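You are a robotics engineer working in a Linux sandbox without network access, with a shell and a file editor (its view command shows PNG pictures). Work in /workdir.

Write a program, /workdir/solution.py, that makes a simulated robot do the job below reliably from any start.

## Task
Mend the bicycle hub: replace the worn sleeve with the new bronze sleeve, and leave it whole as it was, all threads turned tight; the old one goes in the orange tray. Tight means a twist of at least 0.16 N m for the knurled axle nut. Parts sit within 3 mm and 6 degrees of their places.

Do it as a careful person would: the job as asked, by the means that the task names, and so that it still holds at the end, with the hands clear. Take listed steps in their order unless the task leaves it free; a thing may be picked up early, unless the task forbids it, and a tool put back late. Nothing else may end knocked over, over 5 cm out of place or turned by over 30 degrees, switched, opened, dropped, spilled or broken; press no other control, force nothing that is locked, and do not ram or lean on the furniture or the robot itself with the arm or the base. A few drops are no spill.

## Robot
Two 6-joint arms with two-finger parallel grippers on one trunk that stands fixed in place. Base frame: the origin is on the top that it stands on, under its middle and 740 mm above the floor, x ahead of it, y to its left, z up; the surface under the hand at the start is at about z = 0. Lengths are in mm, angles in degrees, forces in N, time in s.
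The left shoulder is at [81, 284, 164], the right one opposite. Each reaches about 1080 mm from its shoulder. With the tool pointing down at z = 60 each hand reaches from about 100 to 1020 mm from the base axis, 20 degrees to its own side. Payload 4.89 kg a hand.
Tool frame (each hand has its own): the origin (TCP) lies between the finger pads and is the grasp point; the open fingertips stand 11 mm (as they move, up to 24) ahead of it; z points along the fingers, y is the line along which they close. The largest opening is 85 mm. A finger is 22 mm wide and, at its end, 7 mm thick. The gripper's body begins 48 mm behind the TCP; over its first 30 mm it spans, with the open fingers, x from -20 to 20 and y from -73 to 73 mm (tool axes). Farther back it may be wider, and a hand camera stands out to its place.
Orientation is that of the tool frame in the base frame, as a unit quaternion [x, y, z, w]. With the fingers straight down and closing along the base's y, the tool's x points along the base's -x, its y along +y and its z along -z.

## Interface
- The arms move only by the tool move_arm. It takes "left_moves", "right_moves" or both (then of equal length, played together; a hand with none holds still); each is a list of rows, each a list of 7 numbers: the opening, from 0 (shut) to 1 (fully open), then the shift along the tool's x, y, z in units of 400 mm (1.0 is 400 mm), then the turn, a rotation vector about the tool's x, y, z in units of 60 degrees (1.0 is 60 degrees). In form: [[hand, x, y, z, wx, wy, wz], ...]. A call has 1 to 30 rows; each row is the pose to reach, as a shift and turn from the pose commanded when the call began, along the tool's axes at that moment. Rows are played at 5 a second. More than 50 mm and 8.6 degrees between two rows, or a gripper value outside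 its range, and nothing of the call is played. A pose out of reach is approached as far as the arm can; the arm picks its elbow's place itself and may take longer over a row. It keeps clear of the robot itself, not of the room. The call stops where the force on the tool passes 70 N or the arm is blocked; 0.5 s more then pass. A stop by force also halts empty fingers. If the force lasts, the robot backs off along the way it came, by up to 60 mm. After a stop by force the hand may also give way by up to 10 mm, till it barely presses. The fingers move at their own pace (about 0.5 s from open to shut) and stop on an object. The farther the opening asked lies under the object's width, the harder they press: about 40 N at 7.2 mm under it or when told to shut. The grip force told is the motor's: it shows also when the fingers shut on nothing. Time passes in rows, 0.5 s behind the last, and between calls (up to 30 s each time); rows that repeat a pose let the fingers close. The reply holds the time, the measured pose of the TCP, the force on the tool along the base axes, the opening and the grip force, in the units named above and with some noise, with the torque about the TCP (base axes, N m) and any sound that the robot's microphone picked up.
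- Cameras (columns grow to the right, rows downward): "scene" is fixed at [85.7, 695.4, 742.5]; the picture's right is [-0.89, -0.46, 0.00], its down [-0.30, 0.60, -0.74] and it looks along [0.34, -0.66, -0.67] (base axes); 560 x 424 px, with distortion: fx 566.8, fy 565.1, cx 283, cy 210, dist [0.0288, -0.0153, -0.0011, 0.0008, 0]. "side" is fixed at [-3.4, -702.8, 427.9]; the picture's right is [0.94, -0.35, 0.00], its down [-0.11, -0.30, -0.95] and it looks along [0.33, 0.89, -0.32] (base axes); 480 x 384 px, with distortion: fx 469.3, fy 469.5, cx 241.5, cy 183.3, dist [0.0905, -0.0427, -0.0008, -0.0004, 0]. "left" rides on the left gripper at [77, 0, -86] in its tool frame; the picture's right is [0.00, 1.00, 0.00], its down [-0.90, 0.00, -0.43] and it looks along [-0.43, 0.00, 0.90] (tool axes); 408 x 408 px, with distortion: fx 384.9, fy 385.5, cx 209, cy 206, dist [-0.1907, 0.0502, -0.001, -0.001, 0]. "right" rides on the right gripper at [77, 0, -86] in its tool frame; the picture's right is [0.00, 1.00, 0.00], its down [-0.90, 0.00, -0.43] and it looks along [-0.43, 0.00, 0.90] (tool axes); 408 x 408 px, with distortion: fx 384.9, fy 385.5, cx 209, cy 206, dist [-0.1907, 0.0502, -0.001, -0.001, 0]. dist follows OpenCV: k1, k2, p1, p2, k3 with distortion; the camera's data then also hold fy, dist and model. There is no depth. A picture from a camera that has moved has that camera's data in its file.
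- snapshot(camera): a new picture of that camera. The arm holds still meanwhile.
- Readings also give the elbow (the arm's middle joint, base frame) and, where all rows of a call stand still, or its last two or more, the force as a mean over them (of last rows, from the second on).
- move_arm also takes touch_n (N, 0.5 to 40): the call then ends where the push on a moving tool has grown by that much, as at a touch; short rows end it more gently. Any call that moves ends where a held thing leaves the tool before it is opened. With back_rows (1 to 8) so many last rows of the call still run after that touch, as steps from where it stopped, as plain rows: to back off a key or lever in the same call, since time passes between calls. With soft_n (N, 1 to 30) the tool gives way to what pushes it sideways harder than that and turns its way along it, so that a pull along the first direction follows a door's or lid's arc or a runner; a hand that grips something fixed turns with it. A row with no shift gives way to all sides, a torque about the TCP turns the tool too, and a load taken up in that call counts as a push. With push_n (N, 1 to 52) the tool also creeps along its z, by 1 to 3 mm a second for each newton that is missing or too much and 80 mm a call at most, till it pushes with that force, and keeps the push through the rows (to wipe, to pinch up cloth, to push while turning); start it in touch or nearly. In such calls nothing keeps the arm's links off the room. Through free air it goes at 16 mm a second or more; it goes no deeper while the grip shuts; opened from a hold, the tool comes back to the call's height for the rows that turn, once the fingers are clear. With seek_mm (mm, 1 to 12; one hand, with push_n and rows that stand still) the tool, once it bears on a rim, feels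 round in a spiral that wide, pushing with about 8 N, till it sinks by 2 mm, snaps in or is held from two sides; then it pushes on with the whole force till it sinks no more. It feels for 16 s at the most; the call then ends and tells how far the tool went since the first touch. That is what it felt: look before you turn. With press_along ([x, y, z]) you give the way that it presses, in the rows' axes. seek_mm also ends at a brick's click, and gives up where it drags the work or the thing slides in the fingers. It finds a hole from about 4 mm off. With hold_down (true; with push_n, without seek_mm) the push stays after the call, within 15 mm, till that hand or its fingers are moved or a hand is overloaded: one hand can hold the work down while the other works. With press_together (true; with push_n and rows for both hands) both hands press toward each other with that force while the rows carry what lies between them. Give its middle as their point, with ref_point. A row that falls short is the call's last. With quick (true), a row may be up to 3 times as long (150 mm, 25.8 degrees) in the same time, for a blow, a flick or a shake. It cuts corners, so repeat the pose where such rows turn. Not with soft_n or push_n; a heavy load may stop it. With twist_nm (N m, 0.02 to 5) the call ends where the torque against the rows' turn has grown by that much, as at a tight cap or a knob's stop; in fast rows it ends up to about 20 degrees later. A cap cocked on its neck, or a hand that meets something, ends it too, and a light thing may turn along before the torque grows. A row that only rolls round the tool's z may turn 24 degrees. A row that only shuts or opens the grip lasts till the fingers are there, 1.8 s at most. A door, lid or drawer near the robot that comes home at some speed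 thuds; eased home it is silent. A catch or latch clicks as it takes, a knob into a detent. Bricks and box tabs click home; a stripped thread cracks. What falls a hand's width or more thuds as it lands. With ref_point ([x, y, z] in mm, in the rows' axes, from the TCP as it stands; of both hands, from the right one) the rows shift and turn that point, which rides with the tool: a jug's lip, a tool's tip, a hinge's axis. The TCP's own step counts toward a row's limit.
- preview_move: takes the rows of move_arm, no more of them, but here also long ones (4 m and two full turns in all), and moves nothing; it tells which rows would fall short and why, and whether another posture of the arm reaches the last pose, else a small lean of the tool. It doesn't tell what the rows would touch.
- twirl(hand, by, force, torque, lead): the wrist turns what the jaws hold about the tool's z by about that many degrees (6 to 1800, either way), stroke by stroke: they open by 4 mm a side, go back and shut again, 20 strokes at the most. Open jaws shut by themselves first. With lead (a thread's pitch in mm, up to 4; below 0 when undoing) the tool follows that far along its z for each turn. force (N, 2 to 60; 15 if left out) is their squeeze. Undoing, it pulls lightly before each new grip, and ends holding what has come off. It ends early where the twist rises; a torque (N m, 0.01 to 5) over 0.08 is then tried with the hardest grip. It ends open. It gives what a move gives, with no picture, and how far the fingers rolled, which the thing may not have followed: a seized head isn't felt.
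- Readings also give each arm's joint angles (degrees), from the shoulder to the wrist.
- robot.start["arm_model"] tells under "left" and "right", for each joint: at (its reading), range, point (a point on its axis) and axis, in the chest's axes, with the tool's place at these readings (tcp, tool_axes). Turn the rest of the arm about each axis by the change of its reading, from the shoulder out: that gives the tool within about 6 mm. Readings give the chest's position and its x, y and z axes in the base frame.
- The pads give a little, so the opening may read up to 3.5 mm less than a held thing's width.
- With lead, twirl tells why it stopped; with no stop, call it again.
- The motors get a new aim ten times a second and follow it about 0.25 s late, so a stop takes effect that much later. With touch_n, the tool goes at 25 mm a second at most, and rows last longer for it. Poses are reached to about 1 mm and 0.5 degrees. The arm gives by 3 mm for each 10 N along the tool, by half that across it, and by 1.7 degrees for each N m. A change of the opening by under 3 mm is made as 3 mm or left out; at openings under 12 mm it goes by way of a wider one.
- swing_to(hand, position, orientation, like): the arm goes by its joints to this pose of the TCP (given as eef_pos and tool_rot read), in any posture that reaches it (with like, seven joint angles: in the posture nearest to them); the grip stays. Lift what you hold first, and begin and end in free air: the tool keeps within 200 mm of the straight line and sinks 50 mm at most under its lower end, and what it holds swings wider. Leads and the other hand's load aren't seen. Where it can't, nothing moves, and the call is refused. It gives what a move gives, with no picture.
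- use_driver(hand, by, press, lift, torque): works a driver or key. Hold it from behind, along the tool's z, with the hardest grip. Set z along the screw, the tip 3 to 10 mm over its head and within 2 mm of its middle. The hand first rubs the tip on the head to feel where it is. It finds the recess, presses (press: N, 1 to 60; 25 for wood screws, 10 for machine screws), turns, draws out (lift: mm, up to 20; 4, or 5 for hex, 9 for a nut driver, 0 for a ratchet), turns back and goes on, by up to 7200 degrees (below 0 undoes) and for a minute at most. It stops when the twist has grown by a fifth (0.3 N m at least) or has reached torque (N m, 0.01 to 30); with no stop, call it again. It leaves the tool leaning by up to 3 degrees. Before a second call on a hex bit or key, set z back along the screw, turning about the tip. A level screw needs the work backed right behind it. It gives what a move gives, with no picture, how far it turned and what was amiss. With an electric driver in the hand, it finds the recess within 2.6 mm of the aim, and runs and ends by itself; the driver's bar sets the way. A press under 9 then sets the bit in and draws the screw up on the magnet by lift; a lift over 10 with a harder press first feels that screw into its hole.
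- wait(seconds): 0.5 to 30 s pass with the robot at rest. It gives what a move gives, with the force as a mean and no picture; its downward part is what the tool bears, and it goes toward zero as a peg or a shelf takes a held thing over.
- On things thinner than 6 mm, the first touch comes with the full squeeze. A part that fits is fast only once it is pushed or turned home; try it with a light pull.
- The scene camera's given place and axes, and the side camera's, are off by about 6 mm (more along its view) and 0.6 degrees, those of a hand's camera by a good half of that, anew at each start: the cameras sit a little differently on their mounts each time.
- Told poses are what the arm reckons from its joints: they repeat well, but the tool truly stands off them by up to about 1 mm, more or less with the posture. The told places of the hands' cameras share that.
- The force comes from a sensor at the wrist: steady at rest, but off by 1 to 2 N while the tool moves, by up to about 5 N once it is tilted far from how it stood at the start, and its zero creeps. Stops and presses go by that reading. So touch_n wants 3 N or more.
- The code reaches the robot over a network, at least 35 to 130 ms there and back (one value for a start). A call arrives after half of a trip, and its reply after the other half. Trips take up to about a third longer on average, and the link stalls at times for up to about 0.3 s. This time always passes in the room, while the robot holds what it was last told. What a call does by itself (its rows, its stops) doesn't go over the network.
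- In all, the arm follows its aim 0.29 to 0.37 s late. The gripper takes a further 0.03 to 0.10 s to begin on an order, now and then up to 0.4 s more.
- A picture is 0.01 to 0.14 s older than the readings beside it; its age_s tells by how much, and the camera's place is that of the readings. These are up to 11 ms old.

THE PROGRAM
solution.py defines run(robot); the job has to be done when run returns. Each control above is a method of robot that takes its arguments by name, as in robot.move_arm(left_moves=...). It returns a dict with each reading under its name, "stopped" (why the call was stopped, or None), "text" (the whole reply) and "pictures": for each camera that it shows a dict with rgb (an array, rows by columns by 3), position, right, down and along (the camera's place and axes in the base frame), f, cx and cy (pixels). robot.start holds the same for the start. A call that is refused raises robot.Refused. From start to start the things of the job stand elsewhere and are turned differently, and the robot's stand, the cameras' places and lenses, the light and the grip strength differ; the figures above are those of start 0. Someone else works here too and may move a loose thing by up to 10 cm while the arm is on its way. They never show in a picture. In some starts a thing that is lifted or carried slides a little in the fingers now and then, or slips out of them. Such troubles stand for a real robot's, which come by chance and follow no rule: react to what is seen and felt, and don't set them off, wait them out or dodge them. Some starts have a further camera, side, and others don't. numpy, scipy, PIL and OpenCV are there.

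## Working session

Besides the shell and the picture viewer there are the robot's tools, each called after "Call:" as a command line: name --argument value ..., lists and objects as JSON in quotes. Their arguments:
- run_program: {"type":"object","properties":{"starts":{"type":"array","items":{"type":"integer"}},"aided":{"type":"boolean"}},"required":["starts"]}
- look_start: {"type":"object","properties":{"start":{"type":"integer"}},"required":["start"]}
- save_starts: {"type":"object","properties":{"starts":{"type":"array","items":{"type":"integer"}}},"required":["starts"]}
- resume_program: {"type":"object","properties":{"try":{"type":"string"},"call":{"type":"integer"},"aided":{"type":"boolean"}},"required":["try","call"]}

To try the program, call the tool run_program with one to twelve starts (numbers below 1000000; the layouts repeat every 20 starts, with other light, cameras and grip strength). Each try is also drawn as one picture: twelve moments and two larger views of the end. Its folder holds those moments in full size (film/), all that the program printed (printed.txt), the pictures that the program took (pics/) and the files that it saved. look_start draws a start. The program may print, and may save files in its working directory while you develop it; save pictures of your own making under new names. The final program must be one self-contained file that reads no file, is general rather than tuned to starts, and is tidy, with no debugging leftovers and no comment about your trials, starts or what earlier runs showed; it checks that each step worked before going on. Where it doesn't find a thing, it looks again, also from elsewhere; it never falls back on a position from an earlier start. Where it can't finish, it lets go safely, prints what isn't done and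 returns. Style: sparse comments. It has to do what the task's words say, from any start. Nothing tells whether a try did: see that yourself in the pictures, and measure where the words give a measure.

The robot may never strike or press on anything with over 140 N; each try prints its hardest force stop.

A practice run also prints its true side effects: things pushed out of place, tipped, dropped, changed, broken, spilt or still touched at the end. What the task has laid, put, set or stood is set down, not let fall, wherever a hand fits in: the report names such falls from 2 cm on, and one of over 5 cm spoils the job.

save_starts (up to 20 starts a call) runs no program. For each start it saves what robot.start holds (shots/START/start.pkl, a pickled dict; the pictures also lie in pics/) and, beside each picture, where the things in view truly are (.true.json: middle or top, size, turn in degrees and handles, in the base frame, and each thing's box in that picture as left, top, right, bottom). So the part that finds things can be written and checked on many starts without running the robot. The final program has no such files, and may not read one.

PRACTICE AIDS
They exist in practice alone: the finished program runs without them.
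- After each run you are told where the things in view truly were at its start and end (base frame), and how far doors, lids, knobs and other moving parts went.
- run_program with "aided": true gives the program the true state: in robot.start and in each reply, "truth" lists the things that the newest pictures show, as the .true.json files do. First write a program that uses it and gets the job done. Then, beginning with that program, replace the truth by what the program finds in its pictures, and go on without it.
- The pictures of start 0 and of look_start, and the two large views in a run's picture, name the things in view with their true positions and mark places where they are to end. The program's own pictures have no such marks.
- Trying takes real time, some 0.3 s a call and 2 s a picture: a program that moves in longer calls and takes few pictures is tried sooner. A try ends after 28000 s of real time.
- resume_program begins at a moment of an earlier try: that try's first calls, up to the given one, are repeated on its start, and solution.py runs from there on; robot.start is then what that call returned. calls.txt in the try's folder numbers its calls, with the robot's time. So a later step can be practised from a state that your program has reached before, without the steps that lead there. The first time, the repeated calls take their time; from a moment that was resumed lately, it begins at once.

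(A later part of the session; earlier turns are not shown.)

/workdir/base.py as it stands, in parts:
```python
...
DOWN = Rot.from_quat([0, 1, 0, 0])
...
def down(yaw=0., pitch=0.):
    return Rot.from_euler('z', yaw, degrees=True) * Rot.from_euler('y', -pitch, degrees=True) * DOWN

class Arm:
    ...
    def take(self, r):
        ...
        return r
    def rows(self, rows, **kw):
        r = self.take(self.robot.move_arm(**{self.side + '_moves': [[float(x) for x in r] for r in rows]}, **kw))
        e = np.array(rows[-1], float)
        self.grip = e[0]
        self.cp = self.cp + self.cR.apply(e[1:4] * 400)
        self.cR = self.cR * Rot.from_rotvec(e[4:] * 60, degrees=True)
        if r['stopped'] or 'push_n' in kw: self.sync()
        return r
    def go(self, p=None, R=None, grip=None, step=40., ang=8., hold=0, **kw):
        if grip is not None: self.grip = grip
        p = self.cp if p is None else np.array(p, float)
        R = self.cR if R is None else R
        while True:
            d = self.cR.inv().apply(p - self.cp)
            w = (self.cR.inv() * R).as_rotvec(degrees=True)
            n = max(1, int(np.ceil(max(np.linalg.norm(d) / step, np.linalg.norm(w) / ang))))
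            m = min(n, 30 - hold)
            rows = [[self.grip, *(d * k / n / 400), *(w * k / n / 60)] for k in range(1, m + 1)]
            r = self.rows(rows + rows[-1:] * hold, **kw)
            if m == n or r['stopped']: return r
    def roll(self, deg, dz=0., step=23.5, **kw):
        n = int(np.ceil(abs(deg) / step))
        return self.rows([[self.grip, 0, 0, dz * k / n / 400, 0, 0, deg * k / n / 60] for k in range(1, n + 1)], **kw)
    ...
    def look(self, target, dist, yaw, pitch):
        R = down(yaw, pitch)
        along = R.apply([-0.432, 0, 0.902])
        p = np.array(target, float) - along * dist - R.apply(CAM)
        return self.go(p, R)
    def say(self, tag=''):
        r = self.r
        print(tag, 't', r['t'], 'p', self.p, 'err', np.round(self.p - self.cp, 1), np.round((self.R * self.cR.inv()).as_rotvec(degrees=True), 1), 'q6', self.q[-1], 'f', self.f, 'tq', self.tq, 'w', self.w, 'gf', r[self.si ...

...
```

```bash
cd /workdir; cat runs/006_start3/printed.txt | cut -c1-150 | head -48
```

```text
down t 191.5 p [300.8  97.1 104.1] err [ 0.8  0.1 -0.4] [-0.3  0.  -0.3] q6 33.4 f [-0.6  0.3  0.2] tq [-0.04 -0.07 -0.01] w 49.1 gf 0.1 []
grip t 193.2 p [300.9  97.  104.2] err [ 0.9  0.  -0.3] [-0.3 -0.1 -0.3] q6 33.4 f [-0.7  0.3  1. ] tq [-0.03 -0.09 -0.01] w 33.2 gf 44.1 []
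    T worn sleeve [300.0, 97.0, 72.0] [33.0, 33.0, 36.0] -90.0 1 [53.0, 90.0]
pull t 195.0 p [300.6  97.3 119.1] err [ 0.6  0.3 -0.4] [-0.3 -0.1 -0.3] q6 33.4 f [-0.5  0.  -2.4] tq [ 0.01 -0.06 -0.01] w 33.2 gf 44.1 []
tray t 202.7 p [ 299.6 -203.    55. ] err [0. 0. 0.] [0. 0. 0.] q6 57.0 f [-0.4  0.6 -1.4] tq [-0.08 -0.04  0.  ] w 33.2 gf 44.3 ['stopped in row 8 (l
    T worn sleeve [299.0, -203.0, 22.0] [33.0, 33.0, 36.0] -90.0 0 [4.0, 40.0]
down t 211.5 p [461.3  -5.1  51.8] err [-0.7 -0.1  1.3] [ 0.2 -0.1  0.2] q6 33.7 f [-0.9  0.7  0.4] tq [-0.1 -0.1  0. ] w 48.9 gf 0.1 []
grip t 213.2 p [461.1  -5.   51.7] err [-0.9  0.   1.2] [ 0.1 -0.1  0.1] q6 33.6 f [-1.4  1.2  0.8] tq [-0.06 -0.09  0.  ] w 34.0 gf 43.7 []
    T bronze sleeve [461.0, -5.0, 18.0] [33.0, 33.0, 36.0] -7.0 0 [0.0, 36.0]
pull t 215.0 p [460.7  -4.8  66.2] err [-1.3  0.2  0.7] [ 0.1 -0.1  0.1] q6 33.6 f [-0.9  0.3 -1.8] tq [-0.02 -0.09  0.  ] w 34.0 gf 43.7 []
in t 224.3 p [299.1  96.6 131.2] err [-0.9 -0.4  1.2] [ 0.1 -0.1  0.1] q6 34.3 f [-0.4  0.1 -1.6] tq [-0.01 -0.03  0.01] w 34.0 gf 43.3 []
  off (0, 0) from [-1.1  0.1] to [-1.  -0.6 -6.3] [-0.4  0.5 -1.2] stopped
  off (1, 0) from [0.8 0.4] to [ 1.   0.  -6.6] [-0.9  0.5 -1.5] stopped
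  off (2, 0) from [1.7 0.4] to [ 1.4  0.1 -6.6] [-0.3  0.4 -2. ] stopped
  off (3, 0) from [3.4 0.3] to [ 3.3  0.2 -6. ] [-0.9  0.4 -1.6] stopped
in t 246.8 p [299.9  97.2 134.1] err [-0.1  0.2 -0.4] [ 0.1 -0.1  0.1] q6 34.2 f [ 0.1  0.6 -1.9] tq [-0.09  0.02 -0.02] w 34.0 gf 43.3 []
seat t 250.8 p [300.5  96.9 106.1] err [0. 0. 0.] [0. 0. 0.] q6 34.1 f [ 0.   0.6 -2.1] tq [-0.09 -0.01  0.01] w 34.0 gf 42.9 ['stopped in row 17 (lef
    T bronze sleeve [299.0, 97.0, 72.0] [33.0, 33.0, 36.0] -2.0 3 [53.0, 90.0]
down t 258.3 p [299.6 -49.8  80.8] err [-0.4  0.2  0.3] [-0.  -0.2  0.2] q6 48.5 f [-0.2  0.4  0. ] tq [-0.06 -0.01  0.01] w 58.3 gf 0.0 []
grip t 260.0 p [299.6 -49.7  80.9] err [-0.4  0.3  0.4] [-0.1 -0.2  0.2] q6 48.5 f [-0.5  0.2  0.5] tq [ 0.   -0.08  0.01] w 42.1 gf 43.7 []
    T hub shell [300.0, -49.0, 34.0] [55.0, 55.0, 68.0] -90.0 0 [0.0, 68.0]
pull t 261.8 p [299.9 -50.4  95.7] err [-0.1 -0.4  0.2] [-0.1 -0.2  0.2] q6 48.5 f [-0.2  0.5 -2.7] tq [-0.05 -0.01 -0.01] w 42.1 gf 44.1 []
in t 268.9 p [299.6  97.1 179.4] err [-0.4  0.1 -0.6] [-0.1 -0.3  0.2] q6 34.2 f [-0.2  0.6 -2.3] tq [-0.08  0.    0.  ] w 42.1 gf 43.7 []
  off (0, 0) from [-0.8  0.2] to [ -0.5   0.2 -16.1] [-0.5  0.2 -2.1] 
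  off (1, 0) from [ 0.7 -0.1] to [  0.4   0.  -16.6] [-0.2  0.6 -2.4] 
  off (2, 0) from [1.5 0.5] to [1.1 0.3 2.8] [-0.2  0.5 -3.1] stopped
  off (3, 0) from [3.3 0.3] to [2.7 0.4 4.5] [-0.7  0.2 -2.4] stopped
in t 289.9 p [300.7  96.9 152.8] err [ 0.7 -0.1  0.3] [0.3 0.2 0.2] q6 34.2 f [-0.1  0.4 -2.2] tq [-0.09  0.02  0.03] w 42.1 gf 44.0 []
seat t 294.1 p [300.8  96.8 123.9] err [0. 0. 0.] [0. 0. 0.] q6 34.2 f [-0.5  0.  -2.2] tq [ 0.   -0.07  0.  ] w 42.1 gf 43.5 ['stopped in row 17 (lef
    T hub shell [299.0, 97.0, 76.0] [55.0, 55.0, 68.0] -89.0 0 [42.0, 110.0]
down t 301.8 p [400.5 139.9  27.9] err [ 0.5 -0.1 -0.1] [-0.1 -0.3 -0.3] q6 21.5 f [-0.2 -0.2  0.2] tq [ 0.04 -0.02  0.  ] w 47.5 gf 0.0 []
grip t 302.9 p [400.5 139.9  27.9] err [ 0.5 -0.1 -0.1] [-0.1 -0.5 -0.3] q6 21.5 f [-0.4 -0.2  0. ] tq [ 0.05 -0.05 -0.01] w 0.0 gf 27.3 []
    T sealed bearing [410.0, 81.0, 6.0] [31.0, 31.0, 12.0] -87.0 0 [0.0, 12.0]
pull t 304.7 p [400.4 139.6  43.2] err [ 0.4 -0.4  0.2] [-0.1 -0.5 -0.3] q6 21.5 f [-0.1 -0.1 -0.7] tq [ 0.01  0.01 -0.03] w 0.0 gf 27.2 []
  off (0, 0) from [-0.3  0. ] to [-0.1  0.1 -5.1] [0.1 0.1 1.5] stopped
  off (1, 0) from [0.9 0.4] to [ 1.4 -0.1 -5. ] [-0.1  0.6  1.3] stopped
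  off (2, 0) from [ 1.2 -0.2] to [ 1.  -0.2 -5.1] [-0.1 -0.3  1. ] stopped
  off (3, 0) from [4.3 0.3] to [ 3.5  0.  -5.1] [-0.2  0.2  1.3] stopped
in t 330.4 p [301.3  97.1 172.9] err [0. 0. 0.] [0. 0. 0.] q6 33.6 f [-0.4  0.3  1.2] tq [-0.03 -0.01 -0.02] w 0.0 gf 26.8 ['stopped in row 4 (left ha
seat t 331.6 p [301.3  97.1 172.9] err [0. 0. 0.] [0. 0. 0.] q6 33.6 f [-0.4  0.   1. ] tq [-0.05 -0.08 -0.01] w 0.0 gf 27.2 ['stopped in row 3 (left 
    T sealed bearing [410.0, 81.0, 6.0] [31.0, 31.0, 12.0] -87.0 0 [0.0, 12.0]
down t 339.3 p [399.8 240.4  30. ] err [-0.2  0.4  0. ] [ 0.  -0.1  0.3] q6 7.8 f [-0.2  0.6  0.6] tq [-0.08  0.    0.02] w 44.8 gf 0.1 []
grip t 340.6 p [399.8 240.1  30.8] err [-0.2  0.1  0.8] [-0.1 -0.1  0.2] q6 7.7 f [0.4 0.2 2.6] tq [-0.06  0.01 -0.04] w 29.2 gf 44.1 []
    T sprocket [400.0, 240.0, 10.0] [68.0, 68.0, 20.0] -90.0 0 [0.0, 20.0]
pull t 342.3 p [399.9 240.4  43.7] err [-0.1  0.4 -1.3] [ 0.  -0.1  0.3] q6 7.7 f [ 0.1  0.1 -1.5] tq [-0.02  0.03 -0.01] w 29.2 gf 43.5 []
  off (0, 0) from [0.3 0.5] to [ 0.2  0.4 -8.2] [-0.5  0.4 -0.9] 
  off (1, 0) from [1.  0.5] to [ 1.1 -0.1 -8. ] [-1.2 -0.9 -1.3] 
  off (2, 0) from [1.3 0.3] to [ 1.2 -0.1  4.5] [-1.  -0.6  0. ] stopped
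```

```bash
cd /workdir; python3 - <<'EOF'
s=open('base.py').read()
a=s.index("    def rows(self"); b=s.index("    def go(self")
s=s[:a]+'''    def rows(self, rows, **kw):
        r = self.take(self.robot.move_arm(**{self.side + '_moves': [[float(x) for x in r] for r in rows]}, **kw))
        e = np.array(rows[-1], float)
        self.grip = e[0]
        d, w = self.cR.apply(e[1:4] * 400), e[4:] * 60
        k = 1.
        if r['stopped']:
            if np.linalg.norm(w) > 3 * np.linalg.norm(d):
                got = (self.cR.inv() * self.R).as_rotvec(degrees=True) @ w / np.linalg.norm(w)
                k = ((got + 10) % 360 - 10) / np.linalg.norm(w)
            elif np.linalg.norm(d) > 0:
                k = (self.p - self.cp) @ d / (d @ d)
        self.cp = self.cp + d * k
        self.cR = self.cR * Rot.from_rotvec(w * k, degrees=True)
        if 'push_n' in kw: self.cp[2] = self.p[2]
        if 'seek_mm' in kw: self.cp = self.p.copy()
        return r
'''+s[b:]
open('base.py','w').write(s)
EOF
cat > exp6.py <<'EOF'
AXLE = 149.
PARTS = {  # width, seat, height, tcp above foot
    'knurled axle nut': (27, 140, 15, 26), 'sprocket': (29, 119, 20, 30), 'sealed bearing': (31, 107, 12, 28),
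    'hub shell': (42, 42, 68, 80.5), 'worn sleeve': (33, 54, 36, 49.5), 'bronze sleeve': (33, 54, 36, 49.5)}
LOG = []
def run(robot):
    try: job(robot)
    finally: pickle.dump(LOG, open('log.pkl', 'wb'))

def job(robot):
    L = Arm(robot, 'left'); Rr = Arm(robot, 'right')
    T = {t['name']: t for t in robot.start['truth']}
    def shot(tag, only=None):
        r = robot.snapshot(camera='left')
        L.take(r)
        LOG.append(dict(tag=tag, pic=r['pictures']['left'], p=L.p, quat=L.R.as_quat(), w=L.w, truth=r['truth']))
        for t in r['truth']:
            T[t['name']] = t
            if t['name'] == only: print('   T', tag, t['centre'], 'tilt', t['tilt'], 'rel', np.round(L.R.inv().apply(np.array(t['centre']) - L.p), 1))
        return {t['name']: t for t in r['truth']}
    Rr.go([*Rr.cp[:2], 420]); Rr.go([480, -450, 420], down(-30)); Rr.go([307, -851, 420], down(-75)); Rr.say('park')
    L.go([*L.cp[:2], 430])
    for y in (250, 0, -230):
        L.look([290, y, 0], 560, 0, -25.6); L.say('survey'); shot('survey')
    h = np.array(T['hub shell']['centre'][:2])
    L.go([*h, 330], down(0), grip=1)
    for z, yaws in ((300, (0, 85)), (200, (85, 0, -90, -180)), (300, (-180, -90))):
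        for y in yaws:
            L.go([*h, z], L.cR); L.roll((Rot.inv(L.cR) * down(y)).as_rotvec(degrees=True)[2]); shot('calib')
    L.roll((Rot.inv(L.cR) * down(0)).as_rotvec(degrees=True)[2])
    def pos(n): return np.array(T[n].get('centre', T[n].get('top'))[:2])
    lf = T['hub leaflet']; a = np.radians(lf['yaw'] + 90); ex = np.array([np.cos(a), np.sin(a)])
    used = []
    def spot():
        best = None
        for x in range(140, 520, 10):
            for y in range(-330, 480, 10):
                q = np.array([x, y], float)
                c = min(np.linalg.norm(q - h) - 70, (np.array(lf['centre'][:2]) - q) @ ex - 97, np.linalg.norm(q - pos('orange tray')) - 80, np.linalg.norm(q - pos('bronze sleeve')) - 20,
                        np.linalg.norm(q - [60, 420]) - 210, np.linalg.norm(q - [60, -420]) - 200, np.linalg.norm(q) - 110, *[np.linalg.norm(q - pos(u)) - 25 for u in used])
                s = min(c, 70) * 10 - np.linalg.norm(q - h)
                if best is None or s > best[0]: best = (s, q, c)
        print('spot', best)
        return best[1]
    def yaw_for(q, name):
        obs = [(h, 70, 1), (np.zeros(2), 70, 1)] + [(pos(u), 35, u == 'hub shell') for u in used + ['bronze sleeve'] if u != name] + [(pos('orange tray'), 75, 0)]
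        def sc(y):
            R = down(y); cx, cy = R.apply([1, 0, 0])[:2], R.apply([0, 1, 0])[:2]
            v = [np.linalg.norm(q + cy * s * 40 - o) - r for o, r, t in obs for s in (1, -1)] + [np.linalg.norm(q + cx * 85 - o) - r + 10 for o, r, t in obs if t]
            v += [(np.array(lf['centre'][:2]) - p) @ ex - 97 for p in (q + cy * 40, q - cy * 40, q + cx * 50)]
            return min(min(v), 35) - abs(y + 20) * .02
        return max(range(-180, 91, 15), key=sc)
    def turn(y): 
        cur = (L.cR * DOWN.inv()).as_rotvec(degrees=True)[2]
        cur = (cur + 225) % 360 - 225
        if abs(cur - y) > 1: L.roll(cur - y)
    def over(q, z, y=None):
        L.go([*L.cp[:2], z])
        if y is not None: turn(y)
        L.go([*q, z], step=25)
    def lost(name):
        if L.r['stopped'] or abs(L.w - PARTS[name][0]) > 4:
            L.say('LOST? ' + name); shot('lost', name)
            if abs(L.w - PARTS[name][0]) > 4:
                L.go([*L.cp[:2], 300], grip=1); shot('lost', name); r = robot.snapshot(camera='scene')
                for t in r['truth']: T[t['name']] = t
                print('after loss', T[name])
                return True
    def carry(q, z, y, name):
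        for f in (lambda: L.go([*L.cp[:2], z], step=20), lambda: turn(y), lambda: L.go([*q, z], step=25)):
            for k in range(3):
                f()
                if lost(name): return False
                if not L.r['stopped']: break
        return True
    def grab_table(name):
        w, seat, H, g = PARTS[name]
        for k in range(4):
            q = pos(name); y = yaw_for(q, name)
            over(q, 250, y); shot('wide ' + name, name)
            if np.linalg.norm(pos(name) - q) > 5: print('MOVED', name); continue
            q = pos(name)
            if T[name]['tilt'] > 10: raise RuntimeError('tipped ' + str(T[name]))
            z0 = T[name]['foot_top_z'][0]
            L.go([*q, z0 + H + 60], grip=(w + 18) / 85); shot('close ' + name, name)
            if np.linalg.norm(pos(name) - q) > 5: print('MOVED late', name); continue
            L.go([*q, z0 + g + 20]); L.go([*q, z0 + g], step=5, touch_n=8)
            L.go(grip=0); L.say('grip ' + name); shot('grip ' + name, name)
            if abs(L.w - w) < 3: return
            print('MISSED'); L.go(grip=1); over(q, 250); shot('wide ' + name, name)
        raise RuntimeError('no grip')
    def grab_axle(name):
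        w, seat, H, g = PARTS[name]
        over(h, 230, 0); L.go(grip=(w + 16) / 85); shot('stack ' + name, name)
        L.go([*h, seat + g + 20]); L.go([*h, seat + g], step=5, touch_n=8)
        L.go(grip=0); L.say('grip ' + name); shot('ref ' + name, name)
    def stash(name):
        w, seat, H, g = PARTS[name]
        q = pos('orange tray') if name == 'worn sleeve' else spot()
        z0 = 4 if name == 'worn sleeve' else 0
        y = yaw_for(q, name) if not z0 else 0
        while not carry(q, AXLE + g + 15, y, name):
            if np.linalg.norm(pos(name) - h) < 5: grab_axle(name)
            else: grab_table(name)
        shot('held ' + name, name)
        if z0 and np.linalg.norm(pos('orange tray') - q) > 5: print('MOVED tray'); q = pos('orange tray'); over(q, L.cp[2])
        L.go([*q, z0 + g + 20], step=25); lost(name)
        L.go([*q, z0 + g - 8], step=4, touch_n=4); L.say('set ' + name)
        L.go(grip=(w + 16) / 85); shot('set ' + name, name); L.go([*q, 230]); shot('left ' + name, name)
        if not z0: used.append(name)
    def pulls_free():
        z = L.cp[2]; f0 = L.f[2]
        L.go(L.cp + [0, 0, 3], step=1.5, hold=2); L.say('pull')
        if f0 - L.f[2] < 4: return True
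        L.go([*L.cp[:2], z])
    def mount(name):
        w, seat, H, g = PARTS[name]
        while True:
            grab_table(name)
            if carry(h, AXLE + g + 15, 0, name): break
        if name in used: used.remove(name)
        shot('held ' + name, name)
        if 'nut' in name: return
        zt = {'hub shell': 92, 'bronze sleeve': 149}.get(name, AXLE) + g
        L.go([*h, AXLE + g - 20 if 'shell' in name else zt + 5], step=10, touch_n=6)
        L.go([*h, zt + 4], step=10); L.say('above')
        L.go([*h, zt - 12], step=2, touch_n=6); L.say('enter')
        if L.r['stopped']:
            L.go(hold=2, push_n=8, seek_mm=4); L.say('seek'); print(L.r['text'][-300:]); shot('seek', name)
        L.go([*h, min(L.cp[2], seat + g + 8)], step=5, touch_n=10); L.say('in')
        L.go([*h, seat + g - 5], step=2, touch_n=6); L.say('seat')
        L.go(grip=(w + 16) / 85); shot('seated ' + name, name); L.go([*h, 230]); shot('stack ' + name, name)
    name = 'knurled axle nut'
    grab_axle(name); L.go(grip=40 / 85)
    for k in range(12):
        L.roll(165 + L.q[-1]); L.go(grip=0); L.roll(-330, dz=-1.375)
        if k == 0: L.say('first')
        if k >= 5 and pulls_free(): break
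        L.go(grip=40 / 85)
    print('strokes', k + 1)
    L.go(L.cp + [0, 0, 10], step=5); L.roll(L.q[-1] - L.q[0])
    stash(name)
    for name in ('sprocket', 'sealed bearing', 'hub shell', 'worn sleeve'):
        grab_axle(name); stash(name)
    for name in ('bronze sleeve', 'hub shell', 'sealed bearing', 'sprocket', 'knurled axle nut'):
        mount(name)
    L.roll(L.q[-1] - 165)
    L.go([*h, 180], step=5); L.go([*h, 168], step=1.5, touch_n=4); L.say('nut on')
    L.go(L.cp - [0, 0, 1.2]); L.say('pressed')
    L.roll(330, dz=1.375, step=15, twist_nm=0.12); L.say('turn'); shot('nut', name)
    print('free', pulls_free())
    for k in range(8):
        L.go(grip=40 / 85); L.roll(L.q[-1] - 165); L.go(grip=0); L.say('grip')
        if k < 5: L.roll(330, dz=1.375, twist_nm=0.1); L.say('turn')
        else:
            for j in range(2):
                L.roll(165, dz=1.375 / 2, step=6, twist_nm=0.08); L.say('slow turn')
                if L.r['stopped']: break
        if L.r['stopped']: break
    shot('nut', name)
    for k in range(25):
        L.roll(2); L.say('nudge')
        if abs(L.tq[2]) > 0.28: break
    L.go(grip=45 / 85); L.go([*h, 300]); shot('end', name)
EOF
cat base.py exp6.py > solution.py
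```

```text
(no output)
```

Call:
run_program --starts '[0,13]' --aided true

```text
start 0: the program crashed; ended at 10 s after 6 calls; force stops 0; side effects: none; picture: runs/007_start0/film.png
truly, at the start (base frame, mm): bronze sleeve middle [200.0, 27.0, 18.0], turned -47.0 degrees; hub shell middle [250.0, 147.0, 76.0], turned -90.0 degrees; sealed bearing middle [250.0, 147.0, 113.0], turned -90.0 degrees; sprocket middle [250.0, 147.0, 129.0], turned -90.0 degrees; knurled axle nut middle [250.0, 147.0, 147.0], turned -90.0 degrees; orange tray top [250.0, -153.0, 4.0], turned -90.0 degrees; hub leaflet middle [487.0, 104.0, 133.0], turned -74.0 degrees
truly, at the end (base frame, mm): bronze sleeve middle [200.0, 27.0, 18.0], turned -47.0 degrees; hub shell middle [250.0, 147.0, 76.0], turned -90.0 degrees; sealed bearing middle [250.0, 147.0, 113.0], turned -90.0 degrees; sprocket middle [250.0, 147.0, 129.0], turned -90.0 degrees; knurled axle nut middle [250.0, 147.0, 147.0], turned -90.0 degrees; orange tray top [250.0, -153.0, 4.0], turned -90.0 degrees; valve box middle [300.0, -880.0, 8.0], turned 5.0 degrees; hub leaflet middle [487.0, 104.0, 133.0], turned -74.0 degrees; puncture kit middle [170.0, -880.0, 8.0], turned -6.0 degrees
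park t 7.1 p [ 307.2 -851.3  419.8] err [ 0.2 -0.3 -0.2] [ 0.3  0.  -0. ] q6 -0.8 f [ 0.6 -0.4 -1.1] tq [0.07 0.08 0.01] w 85.2 gf 0.1 []
survey t 9.6 p [322.6 250.1 449.5] err [0.2 0.1 0.3] [ 0.3 -0.3 -0.2] q6 5.1 f [ 0.5  0.3 -0.3] tq [-0.06  0.15  0.04] w 85.2 gf 0.0 []
Traceback (most recent call last):
  File "solution.py", line 86, in run
    try: job(robot)
         ~~~^^^^^^^
  File "solution.py", line 103, in job
    L.look([290, y, 0], 560, 0, -25.6); L.say('survey'); shot('survey')
                                                         ~~~~^^^^^^^^^^
  File "solution.py", line 94, in shot
    L.take(r)
    ~~~~~~^^^
  File "solution.py", line 21, in take
    self.p = np.array(r[s + '_eef_pos'], float)
                      ~^^^^^^^^^^^^^^^^
KeyError: 'left_eef_pos'

start 13: the program crashed; ended at 10 s after 6 calls; force stops 0; side effects: none; picture: runs/007_start13/film.png
truly, at the start (base frame, mm): bronze sleeve middle [266.0, 89.0, 18.0], turned 124.0 degrees; hub shell middle [150.0, 47.0, 76.0], turned -90.0 degrees; sprocket middle [150.0, 47.0, 129.0], turned -90.0 degrees; knurled axle nut middle [150.0, 47.0, 147.0], turned -90.0 degrees; orange tray top [90.0, -154.0, 4.0], turned -104.0 degrees; hub leaflet middle [511.0, -18.0, 133.0], turned -102.0 degrees
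truly, at the end (base frame, mm): bronze sleeve middle [266.0, 89.0, 18.0], turned 124.0 degrees; hub shell middle [150.0, 47.0, 76.0], turned -90.0 degrees; sprocket middle [150.0, 47.0, 129.0], turned -90.0 degrees; knurled axle nut middle [150.0, 47.0, 147.0], turned -90.0 degrees; orange tray top [90.0, -154.0, 4.0], turned -104.0 degrees; valve box middle [200.0, -980.0, 8.0], turned 5.0 degrees
park t 5.9 p [ 306.3 -851.9  420.4] err [-0.7 -0.9  0.4] [-0.2 -0.  -0. ] q6 -0.9 f [0.  0.2 0.3] tq [-0.04  0.01  0.01] w 85.1 gf 0.0 []
survey t 9.3 p [322.1 250.1 449.6] err [-0.3  0.1  0.4] [ 0.  -0.2  0. ] q6 5.0 f [-0.4 -1.3  0.2] tq [ 0.14 -0.05 -0.09] w 85.1 gf 0.0 []
Traceback (most recent call last):
  File "solution.py", line 86, in run
    try: job(robot)
         ~~~^^^^^^^
  File "solution.py", line 103, in job
    L.look([290, y, 0], 560, 0, -25.6); L.say('survey'); shot('survey')
                                                         ~~~~^^^^^^^^^^
  File "solution.py", line 94, in shot
    L.take(r)
    ~~~~~~^^^
  File "solution.py", line 21, in take
    self.p = np.array(r[s + '_eef_pos'], float)
                      ~^^^^^^^^^^^^^^^^
KeyError: 'left_eef_pos'
```

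```bash
cd /workdir; sed -i '/^        L.take(r)$/d' exp6.py; cat base.py exp6.py > solution.py
```

```text
(no output)
```

Call:
run_program --starts '[0,13]' --aided true

```text
start 0: the program crashed; ended at 18 s after 13 calls; force stops 0; side effects: none; picture: runs/008_start0/film.png
truly, at the start (base frame, mm): bronze sleeve middle [200.0, 27.0, 18.0], turned -47.0 degrees; hub shell middle [250.0, 147.0, 76.0], turned -90.0 degrees; sealed bearing middle [250.0, 147.0, 113.0], turned -90.0 degrees; sprocket middle [250.0, 147.0, 129.0], turned -90.0 degrees; knurled axle nut middle [250.0, 147.0, 147.0], turned -90.0 degrees; orange tray top [250.0, -153.0, 4.0], turned -90.0 degrees; hub leaflet middle [487.0, 104.0, 133.0], turned -74.0 degrees
truly, at the end (base frame, mm): bronze sleeve middle [200.0, 27.0, 18.0], turned -47.0 degrees; hub shell middle [250.0, 147.0, 76.0], turned -90.0 degrees; sealed bearing middle [250.0, 147.0, 113.0], turned -90.0 degrees; sprocket middle [250.0, 147.0, 129.0], turned -90.0 degrees; knurled axle nut middle [250.0, 147.0, 147.0], turned -90.0 degrees; orange tray top [250.0, -153.0, 4.0], turned -90.0 degrees; hub leaflet middle [487.0, 104.0, 133.0], turned -74.0 degrees; valve box middle [300.0, -880.0, 8.0], turned 5.0 degrees; orange tray middle [250.0, -153.0, 15.0], turned -90.0 degrees; puncture kit middle [170.0, -880.0, 8.0], turned -6.0 degrees
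park t 7.3 p [ 307.  -851.9  419.9] err [ 0.  -0.9 -0.1] [ 0.1  0.1 -0. ] q6 -0.9 f [ 0.   0.1 -0.5] tq [-0.01 -0.01 -0.01] w 85.2 gf 0.1 []
survey t 9.8 p [322.4 250.4 449.4] err [0.  0.4 0.2] [-0.1 -0.2 -0.2] q6 4.8 f [ 0.7  0.8 -0.5] tq [-0.12  0.18  0.07] w 85.2 gf 0.1 []
survey t 12.0 p [ 3.215e+02 -4.000e-01  4.489e+02] err [-0.9 -0.4 -0.3] [-0.1 -0.1 -0.2] q6 32.2 f [ 0.7  0.7 -0.4] tq [-0.11  0.2   0.08] w 85.2 gf 0.1 []
survey t 14.2 p [ 321.6 -209.9  447.6] err [-0.8 20.1 -1.6] [-0.1 -0.1 -0.1] q6 46.2 f [1.  0.6 0. ] tq [-0.1   0.2   0.08] w 85.2 gf 0.0 ['left hand out of reach, approached as far as the arm can: row 6 (row 6: joint 3 at its end']
Traceback (most recent call last):
  File "solution.py", line 86, in run
    try: job(robot)
         ~~~^^^^^^^
  File "solution.py", line 107, in job
    L.go([*h, z], L.cR); L.roll((Rot.inv(L.cR) * down(y)).as_rotvec(degrees=True)[2]); shot('calib')
                         ~~~~~~^^^^^^^^^^^^^^^^^^^^^^^^^^^^^^^^^^^^^^^^^^^^^^^^^^^^^^
  File "solution.py", line 59, in roll
    return self.rows([[self.grip, 0, 0, dz * k / n / 400, 0, 0, deg * k / n / 60] for k in range(1, n + 1)], **kw)
           ~~~~~~~~~^^^^^^^^^^^^^^^^^^^^^^^^^^^^^^^^^^^^^^^^^^^^^^^^^^^^^^^^^^^^^^^^^^^^^^^^^^^^^^^^^^^^^^^^^^^^^^
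  File "solution.py", line 29, in rows
    r = self.take(self.robot.move_arm(**{self.side + '_moves': [[float(x) for x in r] for r in rows]}, **kw))
                  ~~~~~~~~~~~~~~~~~~~^^^^^^^^^^^^^^^^^^^^^^^^^^^^^^^^^^^^^^^^^^^^^^^^^^^^^^^^^^^^^^^^^^^^^^^
Refused: the rows must be a list of 1 to 30 entries

start 13: the program crashed; ended at 18 s after 13 calls; force stops 0; side effects: none; picture: runs/008_start13/film.png
truly, at the start (base frame, mm): bronze sleeve middle [266.0, 89.0, 18.0], turned 124.0 degrees; hub shell middle [150.0, 47.0, 76.0], turned -90.0 degrees; sprocket middle [150.0, 47.0, 129.0], turned -90.0 degrees; knurled axle nut middle [150.0, 47.0, 147.0], turned -90.0 degrees; orange tray top [90.0, -154.0, 4.0], turned -104.0 degrees; hub leaflet middle [511.0, -18.0, 133.0], turned -102.0 degrees
truly, at the end (base frame, mm): bronze sleeve middle [266.0, 89.0, 18.0], turned 124.0 degrees; hub shell middle [150.0, 47.0, 76.0], turned -90.0 degrees; sprocket middle [150.0, 47.0, 129.0], turned -90.0 degrees; knurled axle nut middle [150.0, 47.0, 147.0], turned -90.0 degrees; orange tray top [90.0, -154.0, 4.0], turned -104.0 degrees; orange tray middle [90.0, -154.0, 15.0], turned -104.0 degrees; hub leaflet middle [511.0, -18.0, 133.0], turned -102.0 degrees; valve box middle [200.0, -980.0, 8.0], turned 5.0 degrees
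park t 6.1 p [ 306.7 -851.7  420. ] err [-0.3 -0.7  0. ] [-0.1  0.1  0.1] q6 -1.0 f [0.1 0.1 0.2] tq [-0.02  0.03  0.  ] w 85.1 gf 0.0 []
survey t 9.4 p [321.9 250.1 449. ] err [-0.5  0.1 -0.2] [ 0.  -0.4  0. ] q6 5.0 f [ 0.  -1.2  0.6] tq [ 0.16 -0.02 -0.1 ] w 85.1 gf 0.2 []
survey t 11.8 p [ 3.217e+02 -4.000e-01  4.494e+02] err [-0.7 -0.4  0.2] [ 0.2 -0.3  0.1] q6 32.5 f [-0.2 -0.8  0.2] tq [ 0.08 -0.01 -0.04] w 85.1 gf 0.0 []
survey t 14.0 p [ 321.1 -210.1  447.7] err [-1.3 19.9 -1.5] [ 0.  -0.4  0. ] q6 46.5 f [ 0.  -0.5 -0.1] tq [ 0.04  0.01 -0.03] w 85.1 gf 0.0 ['left hand out of reach, approached as far as the arm can: row 6 (row 6: joint 3 at its end']
Traceback (most recent call last):
  File "solution.py", line 86, in run
    try: job(robot)
         ~~~^^^^^^^
  File "solution.py", line 107, in job
    L.go([*h, z], L.cR); L.roll((Rot.inv(L.cR) * down(y)).as_rotvec(degrees=True)[2]); shot('calib')
                         ~~~~~~^^^^^^^^^^^^^^^^^^^^^^^^^^^^^^^^^^^^^^^^^^^^^^^^^^^^^^
  File "solution.py", line 59, in roll
    return self.rows([[self.grip, 0, 0, dz * k / n / 400, 0, 0, deg * k / n / 60] for k in range(1, n + 1)], **kw)
           ~~~~~~~~~^^^^^^^^^^^^^^^^^^^^^^^^^^^^^^^^^^^^^^^^^^^^^^^^^^^^^^^^^^^^^^^^^^^^^^^^^^^^^^^^^^^^^^^^^^^^^^
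  File "solution.py", line 29, in rows
    r = self.take(self.robot.move_arm(**{self.side + '_moves': [[float(x) for x in r] for r in rows]}, **kw))
                  ~~~~~~~~~~~~~~~~~~~^^^^^^^^^^^^^^^^^^^^^^^^^^^^^^^^^^^^^^^^^^^^^^^^^^^^^^^^^^^^^^^^^^^^^^^
Refused: the rows must be a list of 1 to 30 entries
```

```bash
cd /workdir; python3 - <<'EOF'
s=open('base.py').read()
s=s.replace("n = int(np.ceil(abs(deg) / step))","n = max(1, int(np.ceil(abs(deg) / step)))")
open('base.py','w').write(s)
s=open('exp6.py').read()
s=s.replace("""    for y in (250, 0, -230):
        L.look([290, y, 0], 560, 0, -25.6); L.say('survey'); shot('survey')
""","""    for t, yw, pt in (((290, 250, 0), 0, -25.6), ((290, 0, 0), 0, -25.6), ((250, -220, 0), -70, -8)):
        L.look(t, 560, yw, pt); L.say('survey'); shot('survey')
""")
s=s.replace("""    def pos(n):""","""    if h[0] > 200:
        for y in range(400, -401, -50):
            line = ''
            for x in range(50, 501, 50):
                rows = [[.5, *(L.cR.inv().apply(np.array([x, y, z]) - L.cp) / 400), 0, 0, 0] for z in (250, 150, 28)]
                t = robot.preview_move(left_moves=rows)
                if (x, y) in ((100, 250), (300, 0), (50, 0)): print(x, y, t)
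                line += ' .' if 'short' not in t['text'] and 'out of reach' not in t['text'] else ' X'
            print(y, line)
    def pos(n):""")
open('exp6.py','w').write(s)
EOF
cat base.py exp6.py > solution.py
```

```text
(no output)
```

Call:
run_program --starts '[0,13]' --aided true

```text
start 0: the program ran to its end; ended at 506 s after 512 calls; force stops 0; side effects: none; picture: runs/009_start0/film.png
truly, at the start (base frame, mm): bronze sleeve middle [200.0, 27.0, 18.0], turned -47.0 degrees; hub shell middle [250.0, 147.0, 76.0], turned -90.0 degrees; sealed bearing middle [250.0, 147.0, 113.0], turned -90.0 degrees; sprocket middle [250.0, 147.0, 129.0], turned -90.0 degrees; knurled axle nut middle [250.0, 147.0, 147.0], turned -90.0 degrees; orange tray top [250.0, -153.0, 4.0], turned -90.0 degrees; hub leaflet middle [487.0, 104.0, 133.0], turned -74.0 degrees
truly, at the end (base frame, mm): bronze sleeve middle [249.0, 148.0, 72.0], turned 10.0 degrees; hub shell middle [250.0, 147.0, 76.0], turned -90.0 degrees; sealed bearing middle [250.0, 147.0, 113.0], turned -108.0 degrees; sprocket middle [250.0, 148.0, 129.0], turned -56.0 degrees; knurled axle nut middle [250.0, 147.0, 147.0], turned 125.0 degrees; worn sleeve middle [250.0, -152.0, 22.0], turned -90.0 degrees; orange tray top [250.0, -153.0, 4.0], turned -90.0 degrees; hub leaflet middle [487.0, 104.0, 133.0], turned -74.0 degrees; valve box middle [300.0, -880.0, 8.0], turned 5.0 degrees; orange tray middle [250.0, -153.0, 15.0], turned -90.0 degrees; puncture kit middle [170.0, -880.0, 8.0], turned -6.0 degrees
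 0.1 -0. ] q6 0.1 f [-1.4 -1.4 -0.1] tq [0.13 0.09 0.03] w 28.0 gf 39.9 []
slow turn t 478.1 p [249.5 146.9 174.2] err [-0.5 -0.1 -0.4] [-0.  -0.1  0.1] q6 -164.8 f [ 0.4 -0.2 -0.2] tq [0.01 0.09 0.03] w 28.0 gf 39.6 []
grip t 484.2 p [249.6 146.7 174.4] err [-0.4 -0.3 -0.2] [ 0.2  0.2 -0.1] q6 164.8 f [-0.2 -0.9  0.4] tq [-0.03  0.09  0.01] w 28.0 gf 40.2 []
slow turn t 490.6 p [249.4 146.9 173.7] err [-0.6 -0.1 -0.2] [ 0.3  0.3 -0. ] q6 2.1 f [ 0.2 -0.8 -0.1] tq [ 0.11  0.06 -0.11] w 28.0 gf 39.6 ['stopped in row 28 (left hand): the torque grew by the amount asked; the commanded pose is ']
   T nut [250.0, 147.0, 147.0] tilt 0 rel [-0.7  0.3 26.7]
nudge t 491.7 p [249.4 146.9 173.7] err [-0.6 -0.1 -0.2] [0.3 0.3 0.3] q6 0.5 f [ 0.2 -0.4  0. ] tq [0.03 0.07 0.14] w 28.0 gf 40.4 []
nudge t 492.6 p [249.4 146.9 173.7] err [-0.6 -0.1 -0.2] [0.3 0.3 0.7] q6 -1.3 f [ 0.2 -0.2  0. ] tq [0.03 0.07 0.17] w 28.0 gf 39.7 []
nudge t 493.6 p [249.4 146.9 173.7] err [-0.6 -0.1 -0.2] [0.3 0.3 0.5] q6 -3.3 f [ 0.1 -0.4  0.3] tq [0.03 0.08 0.19] w 28.0 gf 40.1 []
nudge t 494.5 p [249.5 147.  173.9] err [-0.5  0.  -0. ] [0.3 0.3 0.8] q6 -5.1 f [ 0.  -0.3  0.1] tq [0.   0.02 0.23] w 28.0 gf 39.6 []
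nudge t 495.5 p [249.5 147.  173.9] err [-0.5  0.  -0. ] [0.3 0.2 0.8] q6 -7.0 f [ 0.  -0.3  0. ] tq [0.   0.05 0.25] w 28.0 gf 39.8 []
nudge t 496.4 p [249.5 147.  173.9] err [-0.5  0.  -0. ] [0.3 0.2 0.6] q6 -9.3 f [ 0.4 -0.5 -0.1] tq [0.04 0.09 0.26] w 28.0 gf 39.8 []
nudge t 497.4 p [249.5 147.  173.9] err [-0.5  0.  -0. ] [0.3 0.2 0.9] q6 -11.0 f [ 0.  -0.1 -0.5] tq [-0.03  0.05  0.24] w 28.0 gf 40.0 []
nudge t 498.3 p [249.5 147.  173.9] err [-0.5  0.  -0. ] [0.3 0.2 0.5] q6 -13.3 f [ 0.1 -0.4 -0.2] tq [0.03 0.05 0.21] w 28.0 gf 39.7 []
nudge t 499.2 p [249.6 147.  173.9] err [-0.4  0.  -0. ] [0.3 0.2 0.7] q6 -15.2 f [ 0.1 -0.1  0. ] tq [-0.02  0.05  0.18] w 28.0 gf 40.3 []
nudge t 500.2 p [249.6 147.  173.9] err [-0.4  0.  -0. ] [0.4 0.2 0.4] q6 -17.5 f [-0.1 -0.6 -0.1] tq [0.06 0.02 0.12] w 27.5 gf 39.4 []
nudge t 501.1 p [249.6 146.9 173.9] err [-0.4 -0.1 -0. ] [0.3 0.3 0.8] q6 -19.1 f [ 0.3 -0.7 -0.1] tq [0.07 0.07 0.2 ] w 27.5 gf 40.0 []
nudge t 502.1 p [249.6 146.9 173.9] err [-0.4 -0.1 -0. ] [0.4 0.2 0.6] q6 -21.3 f [ 0.  -0.4 -0.1] tq [0.01 0.03 0.27] w 27.2 gf 40.3 []
nudge t 503.0 p [249.6 146.9 173.9] err [-0.4 -0.1 -0. ] [0.4 0.2 0.8] q6 -23.0 f [-0.2 -0.4 -0.2] tq [0.01 0.02 0.3 ] w 27.2 gf 39.7 []
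   T end [250.0, 147.0, 147.0] tilt 0 rel [ -0.6   0.4 152.3]

start 13: the program ran to its end; ended at 455 s after 316 calls; force stops 0; side effects: none; picture: runs/009_start13/film.png
truly, at the start (base frame, mm): bronze sleeve middle [266.0, 89.0, 18.0], turned 124.0 degrees; hub shell middle [150.0, 47.0, 76.0], turned -90.0 degrees; sprocket middle [150.0, 47.0, 129.0], turned -90.0 degrees; knurled axle nut middle [150.0, 47.0, 147.0], turned -90.0 degrees; orange tray top [90.0, -154.0, 4.0], turned -104.0 degrees; hub leaflet middle [511.0, -18.0, 133.0], turned -102.0 degrees
truly, at the end (base frame, mm): bronze sleeve middle [149.0, 48.0, 72.0], turned 152.0 degrees; hub shell middle [150.0, 47.0, 76.0], turned -116.0 degrees; sprocket middle [150.0, 47.0, 129.0], turned -150.0 degrees; knurled axle nut middle [150.0, 47.0, 147.0], turned 53.0 degrees; worn sleeve middle [90.0, -154.0, 22.0], turned -90.0 degrees; orange tray top [90.0, -154.0, 4.0], turned -104.0 degrees; orange tray middle [90.0, -154.0, 15.0], turned -104.0 degrees; hub leaflet middle [511.0, -18.0, 133.0], turned -102.0 degrees; valve box middle [200.0, -980.0, 8.0], turned 5.0 degrees
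05] w 27.4 gf 38.6 []
grip t 405.4 p [150.2  47.1 169.2] err [ 0.2  0.1 -0.2] [0.1 0.1 0.2] q6 165.2 f [ 0.2 -0.2  0.3] tq [-0.01  0.03  0.02] w 27.4 gf 38.7 []
turn t 409.6 p [150.2  47.  167.8] err [ 0.2  0.  -0.2] [0.  0.1 0. ] q6 -164.9 f [ 0.  -0.6 -0.1] tq [0.12 0.03 0.06] w 27.4 gf 38.7 []
grip t 415.7 p [150.3  47.  168.3] err [0.3 0.  0.3] [ 0.1  0.2 -0. ] q6 164.9 f [-0.2 -0.1 -0.1] tq [ 0.03 -0.02  0.  ] w 27.4 gf 39.0 []
turn t 421.1 p [150.2  47.2 166.7] err [0.2 0.2 0.1] [-0.1  0.   0. ] q6 -165.0 f [-0.4 -0.3  0.1] tq [ 0.06 -0.03  0.06] w 27.4 gf 39.0 []
grip t 427.7 p [150.2  47.2 166.4] err [ 0.2  0.2 -0.2] [ 0.2  0.  -0.2] q6 164.8 f [-0.3 -0.6 -0.2] tq [ 0.09 -0.07  0.01] w 27.4 gf 38.7 []
turn t 431.4 p [150.2  47.1 165.3] err [0.2 0.1 0.1] [0.  0.1 0.1] q6 -165.0 f [-0.3 -0.2 -0.2] tq [ 0.04 -0.05  0.06] w 27.4 gf 39.1 []
grip t 437.7 p [150.3  47.1 165. ] err [ 0.3  0.1 -0.2] [-0.   0.2 -0.2] q6 164.6 f [-0.4  0.3  0.4] tq [-0.05 -0.06  0.01] w 27.4 gf 38.8 []
slow turn t 444.2 p [150.   46.8 164. ] err [ 0.  -0.2 -0.6] [ 0.1 -0.2 -0. ] q6 2.7 f [ 0.1 -0.6  0.2] tq [ 0.1   0.02 -0.09] w 27.4 gf 38.3 ['stopped in row 28 (left hand): the torque grew by the amount asked; the commanded pose is ']
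   T nut [150.0, 47.0, 147.0] tilt 0 rel [ 0.2  0.1 17. ]
nudge t 445.3 p [150.   46.8 164. ] err [ 0.  -0.2 -0.6] [ 0.1 -0.2  0.6] q6 1.3 f [-0.3 -0.6  0.1] tq [0.07 0.   0.15] w 27.4 gf 39.1 []
nudge t 446.3 p [150.   46.8 164. ] err [ 0.  -0.2 -0.6] [ 0.1 -0.2  0.8] q6 -0.5 f [-0.5 -0.4 -0.2] tq [ 0.05 -0.03  0.18] w 27.4 gf 39.2 []
nudge t 447.3 p [150.   46.8 164. ] err [ 0.  -0.2 -0.6] [ 0.  -0.2  0.8] q6 -2.3 f [-0.3 -0.3  0. ] tq [ 0.04 -0.01  0.2 ] w 27.4 gf 38.9 []
nudge t 448.3 p [150.   46.8 164. ] err [ 0.  -0.2 -0.6] [ 0.1 -0.2  1. ] q6 -4.3 f [-0.3 -0.7  0. ] tq [ 0.1  -0.01  0.22] w 27.4 gf 38.5 []
nudge t 449.3 p [150.   46.8 164. ] err [ 0.  -0.2 -0.6] [ 0.  -0.2  0.7] q6 -6.5 f [-0.2 -1.2  0. ] tq [0.14 0.02 0.24] w 27.4 gf 38.7 []
nudge t 450.3 p [150.   46.8 164. ] err [ 0.  -0.2 -0.6] [ 0.  -0.2  1. ] q6 -8.3 f [-0.3 -0.6  0. ] tq [ 0.08 -0.01  0.25] w 27.4 gf 38.9 []
nudge t 451.2 p [150.   46.8 164. ] err [ 0.  -0.2 -0.6] [ 0.1 -0.2  0.8] q6 -10.4 f [-0.8 -1.4 -0.4] tq [ 0.17 -0.07  0.27] w 27.4 gf 38.7 []
nudge t 452.2 p [150.   46.8 164. ] err [ 0.  -0.2 -0.6] [-0.  -0.3  1.1] q6 -12.2 f [-0.2 -0.1 -0.1] tq [-0.01  0.01  0.3 ] w 27.4 gf 39.1 []
   T end [150.0, 47.0, 147.0] tilt 0 rel [ 1.000e-01 -1.000e-01  1.525e+02]
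```

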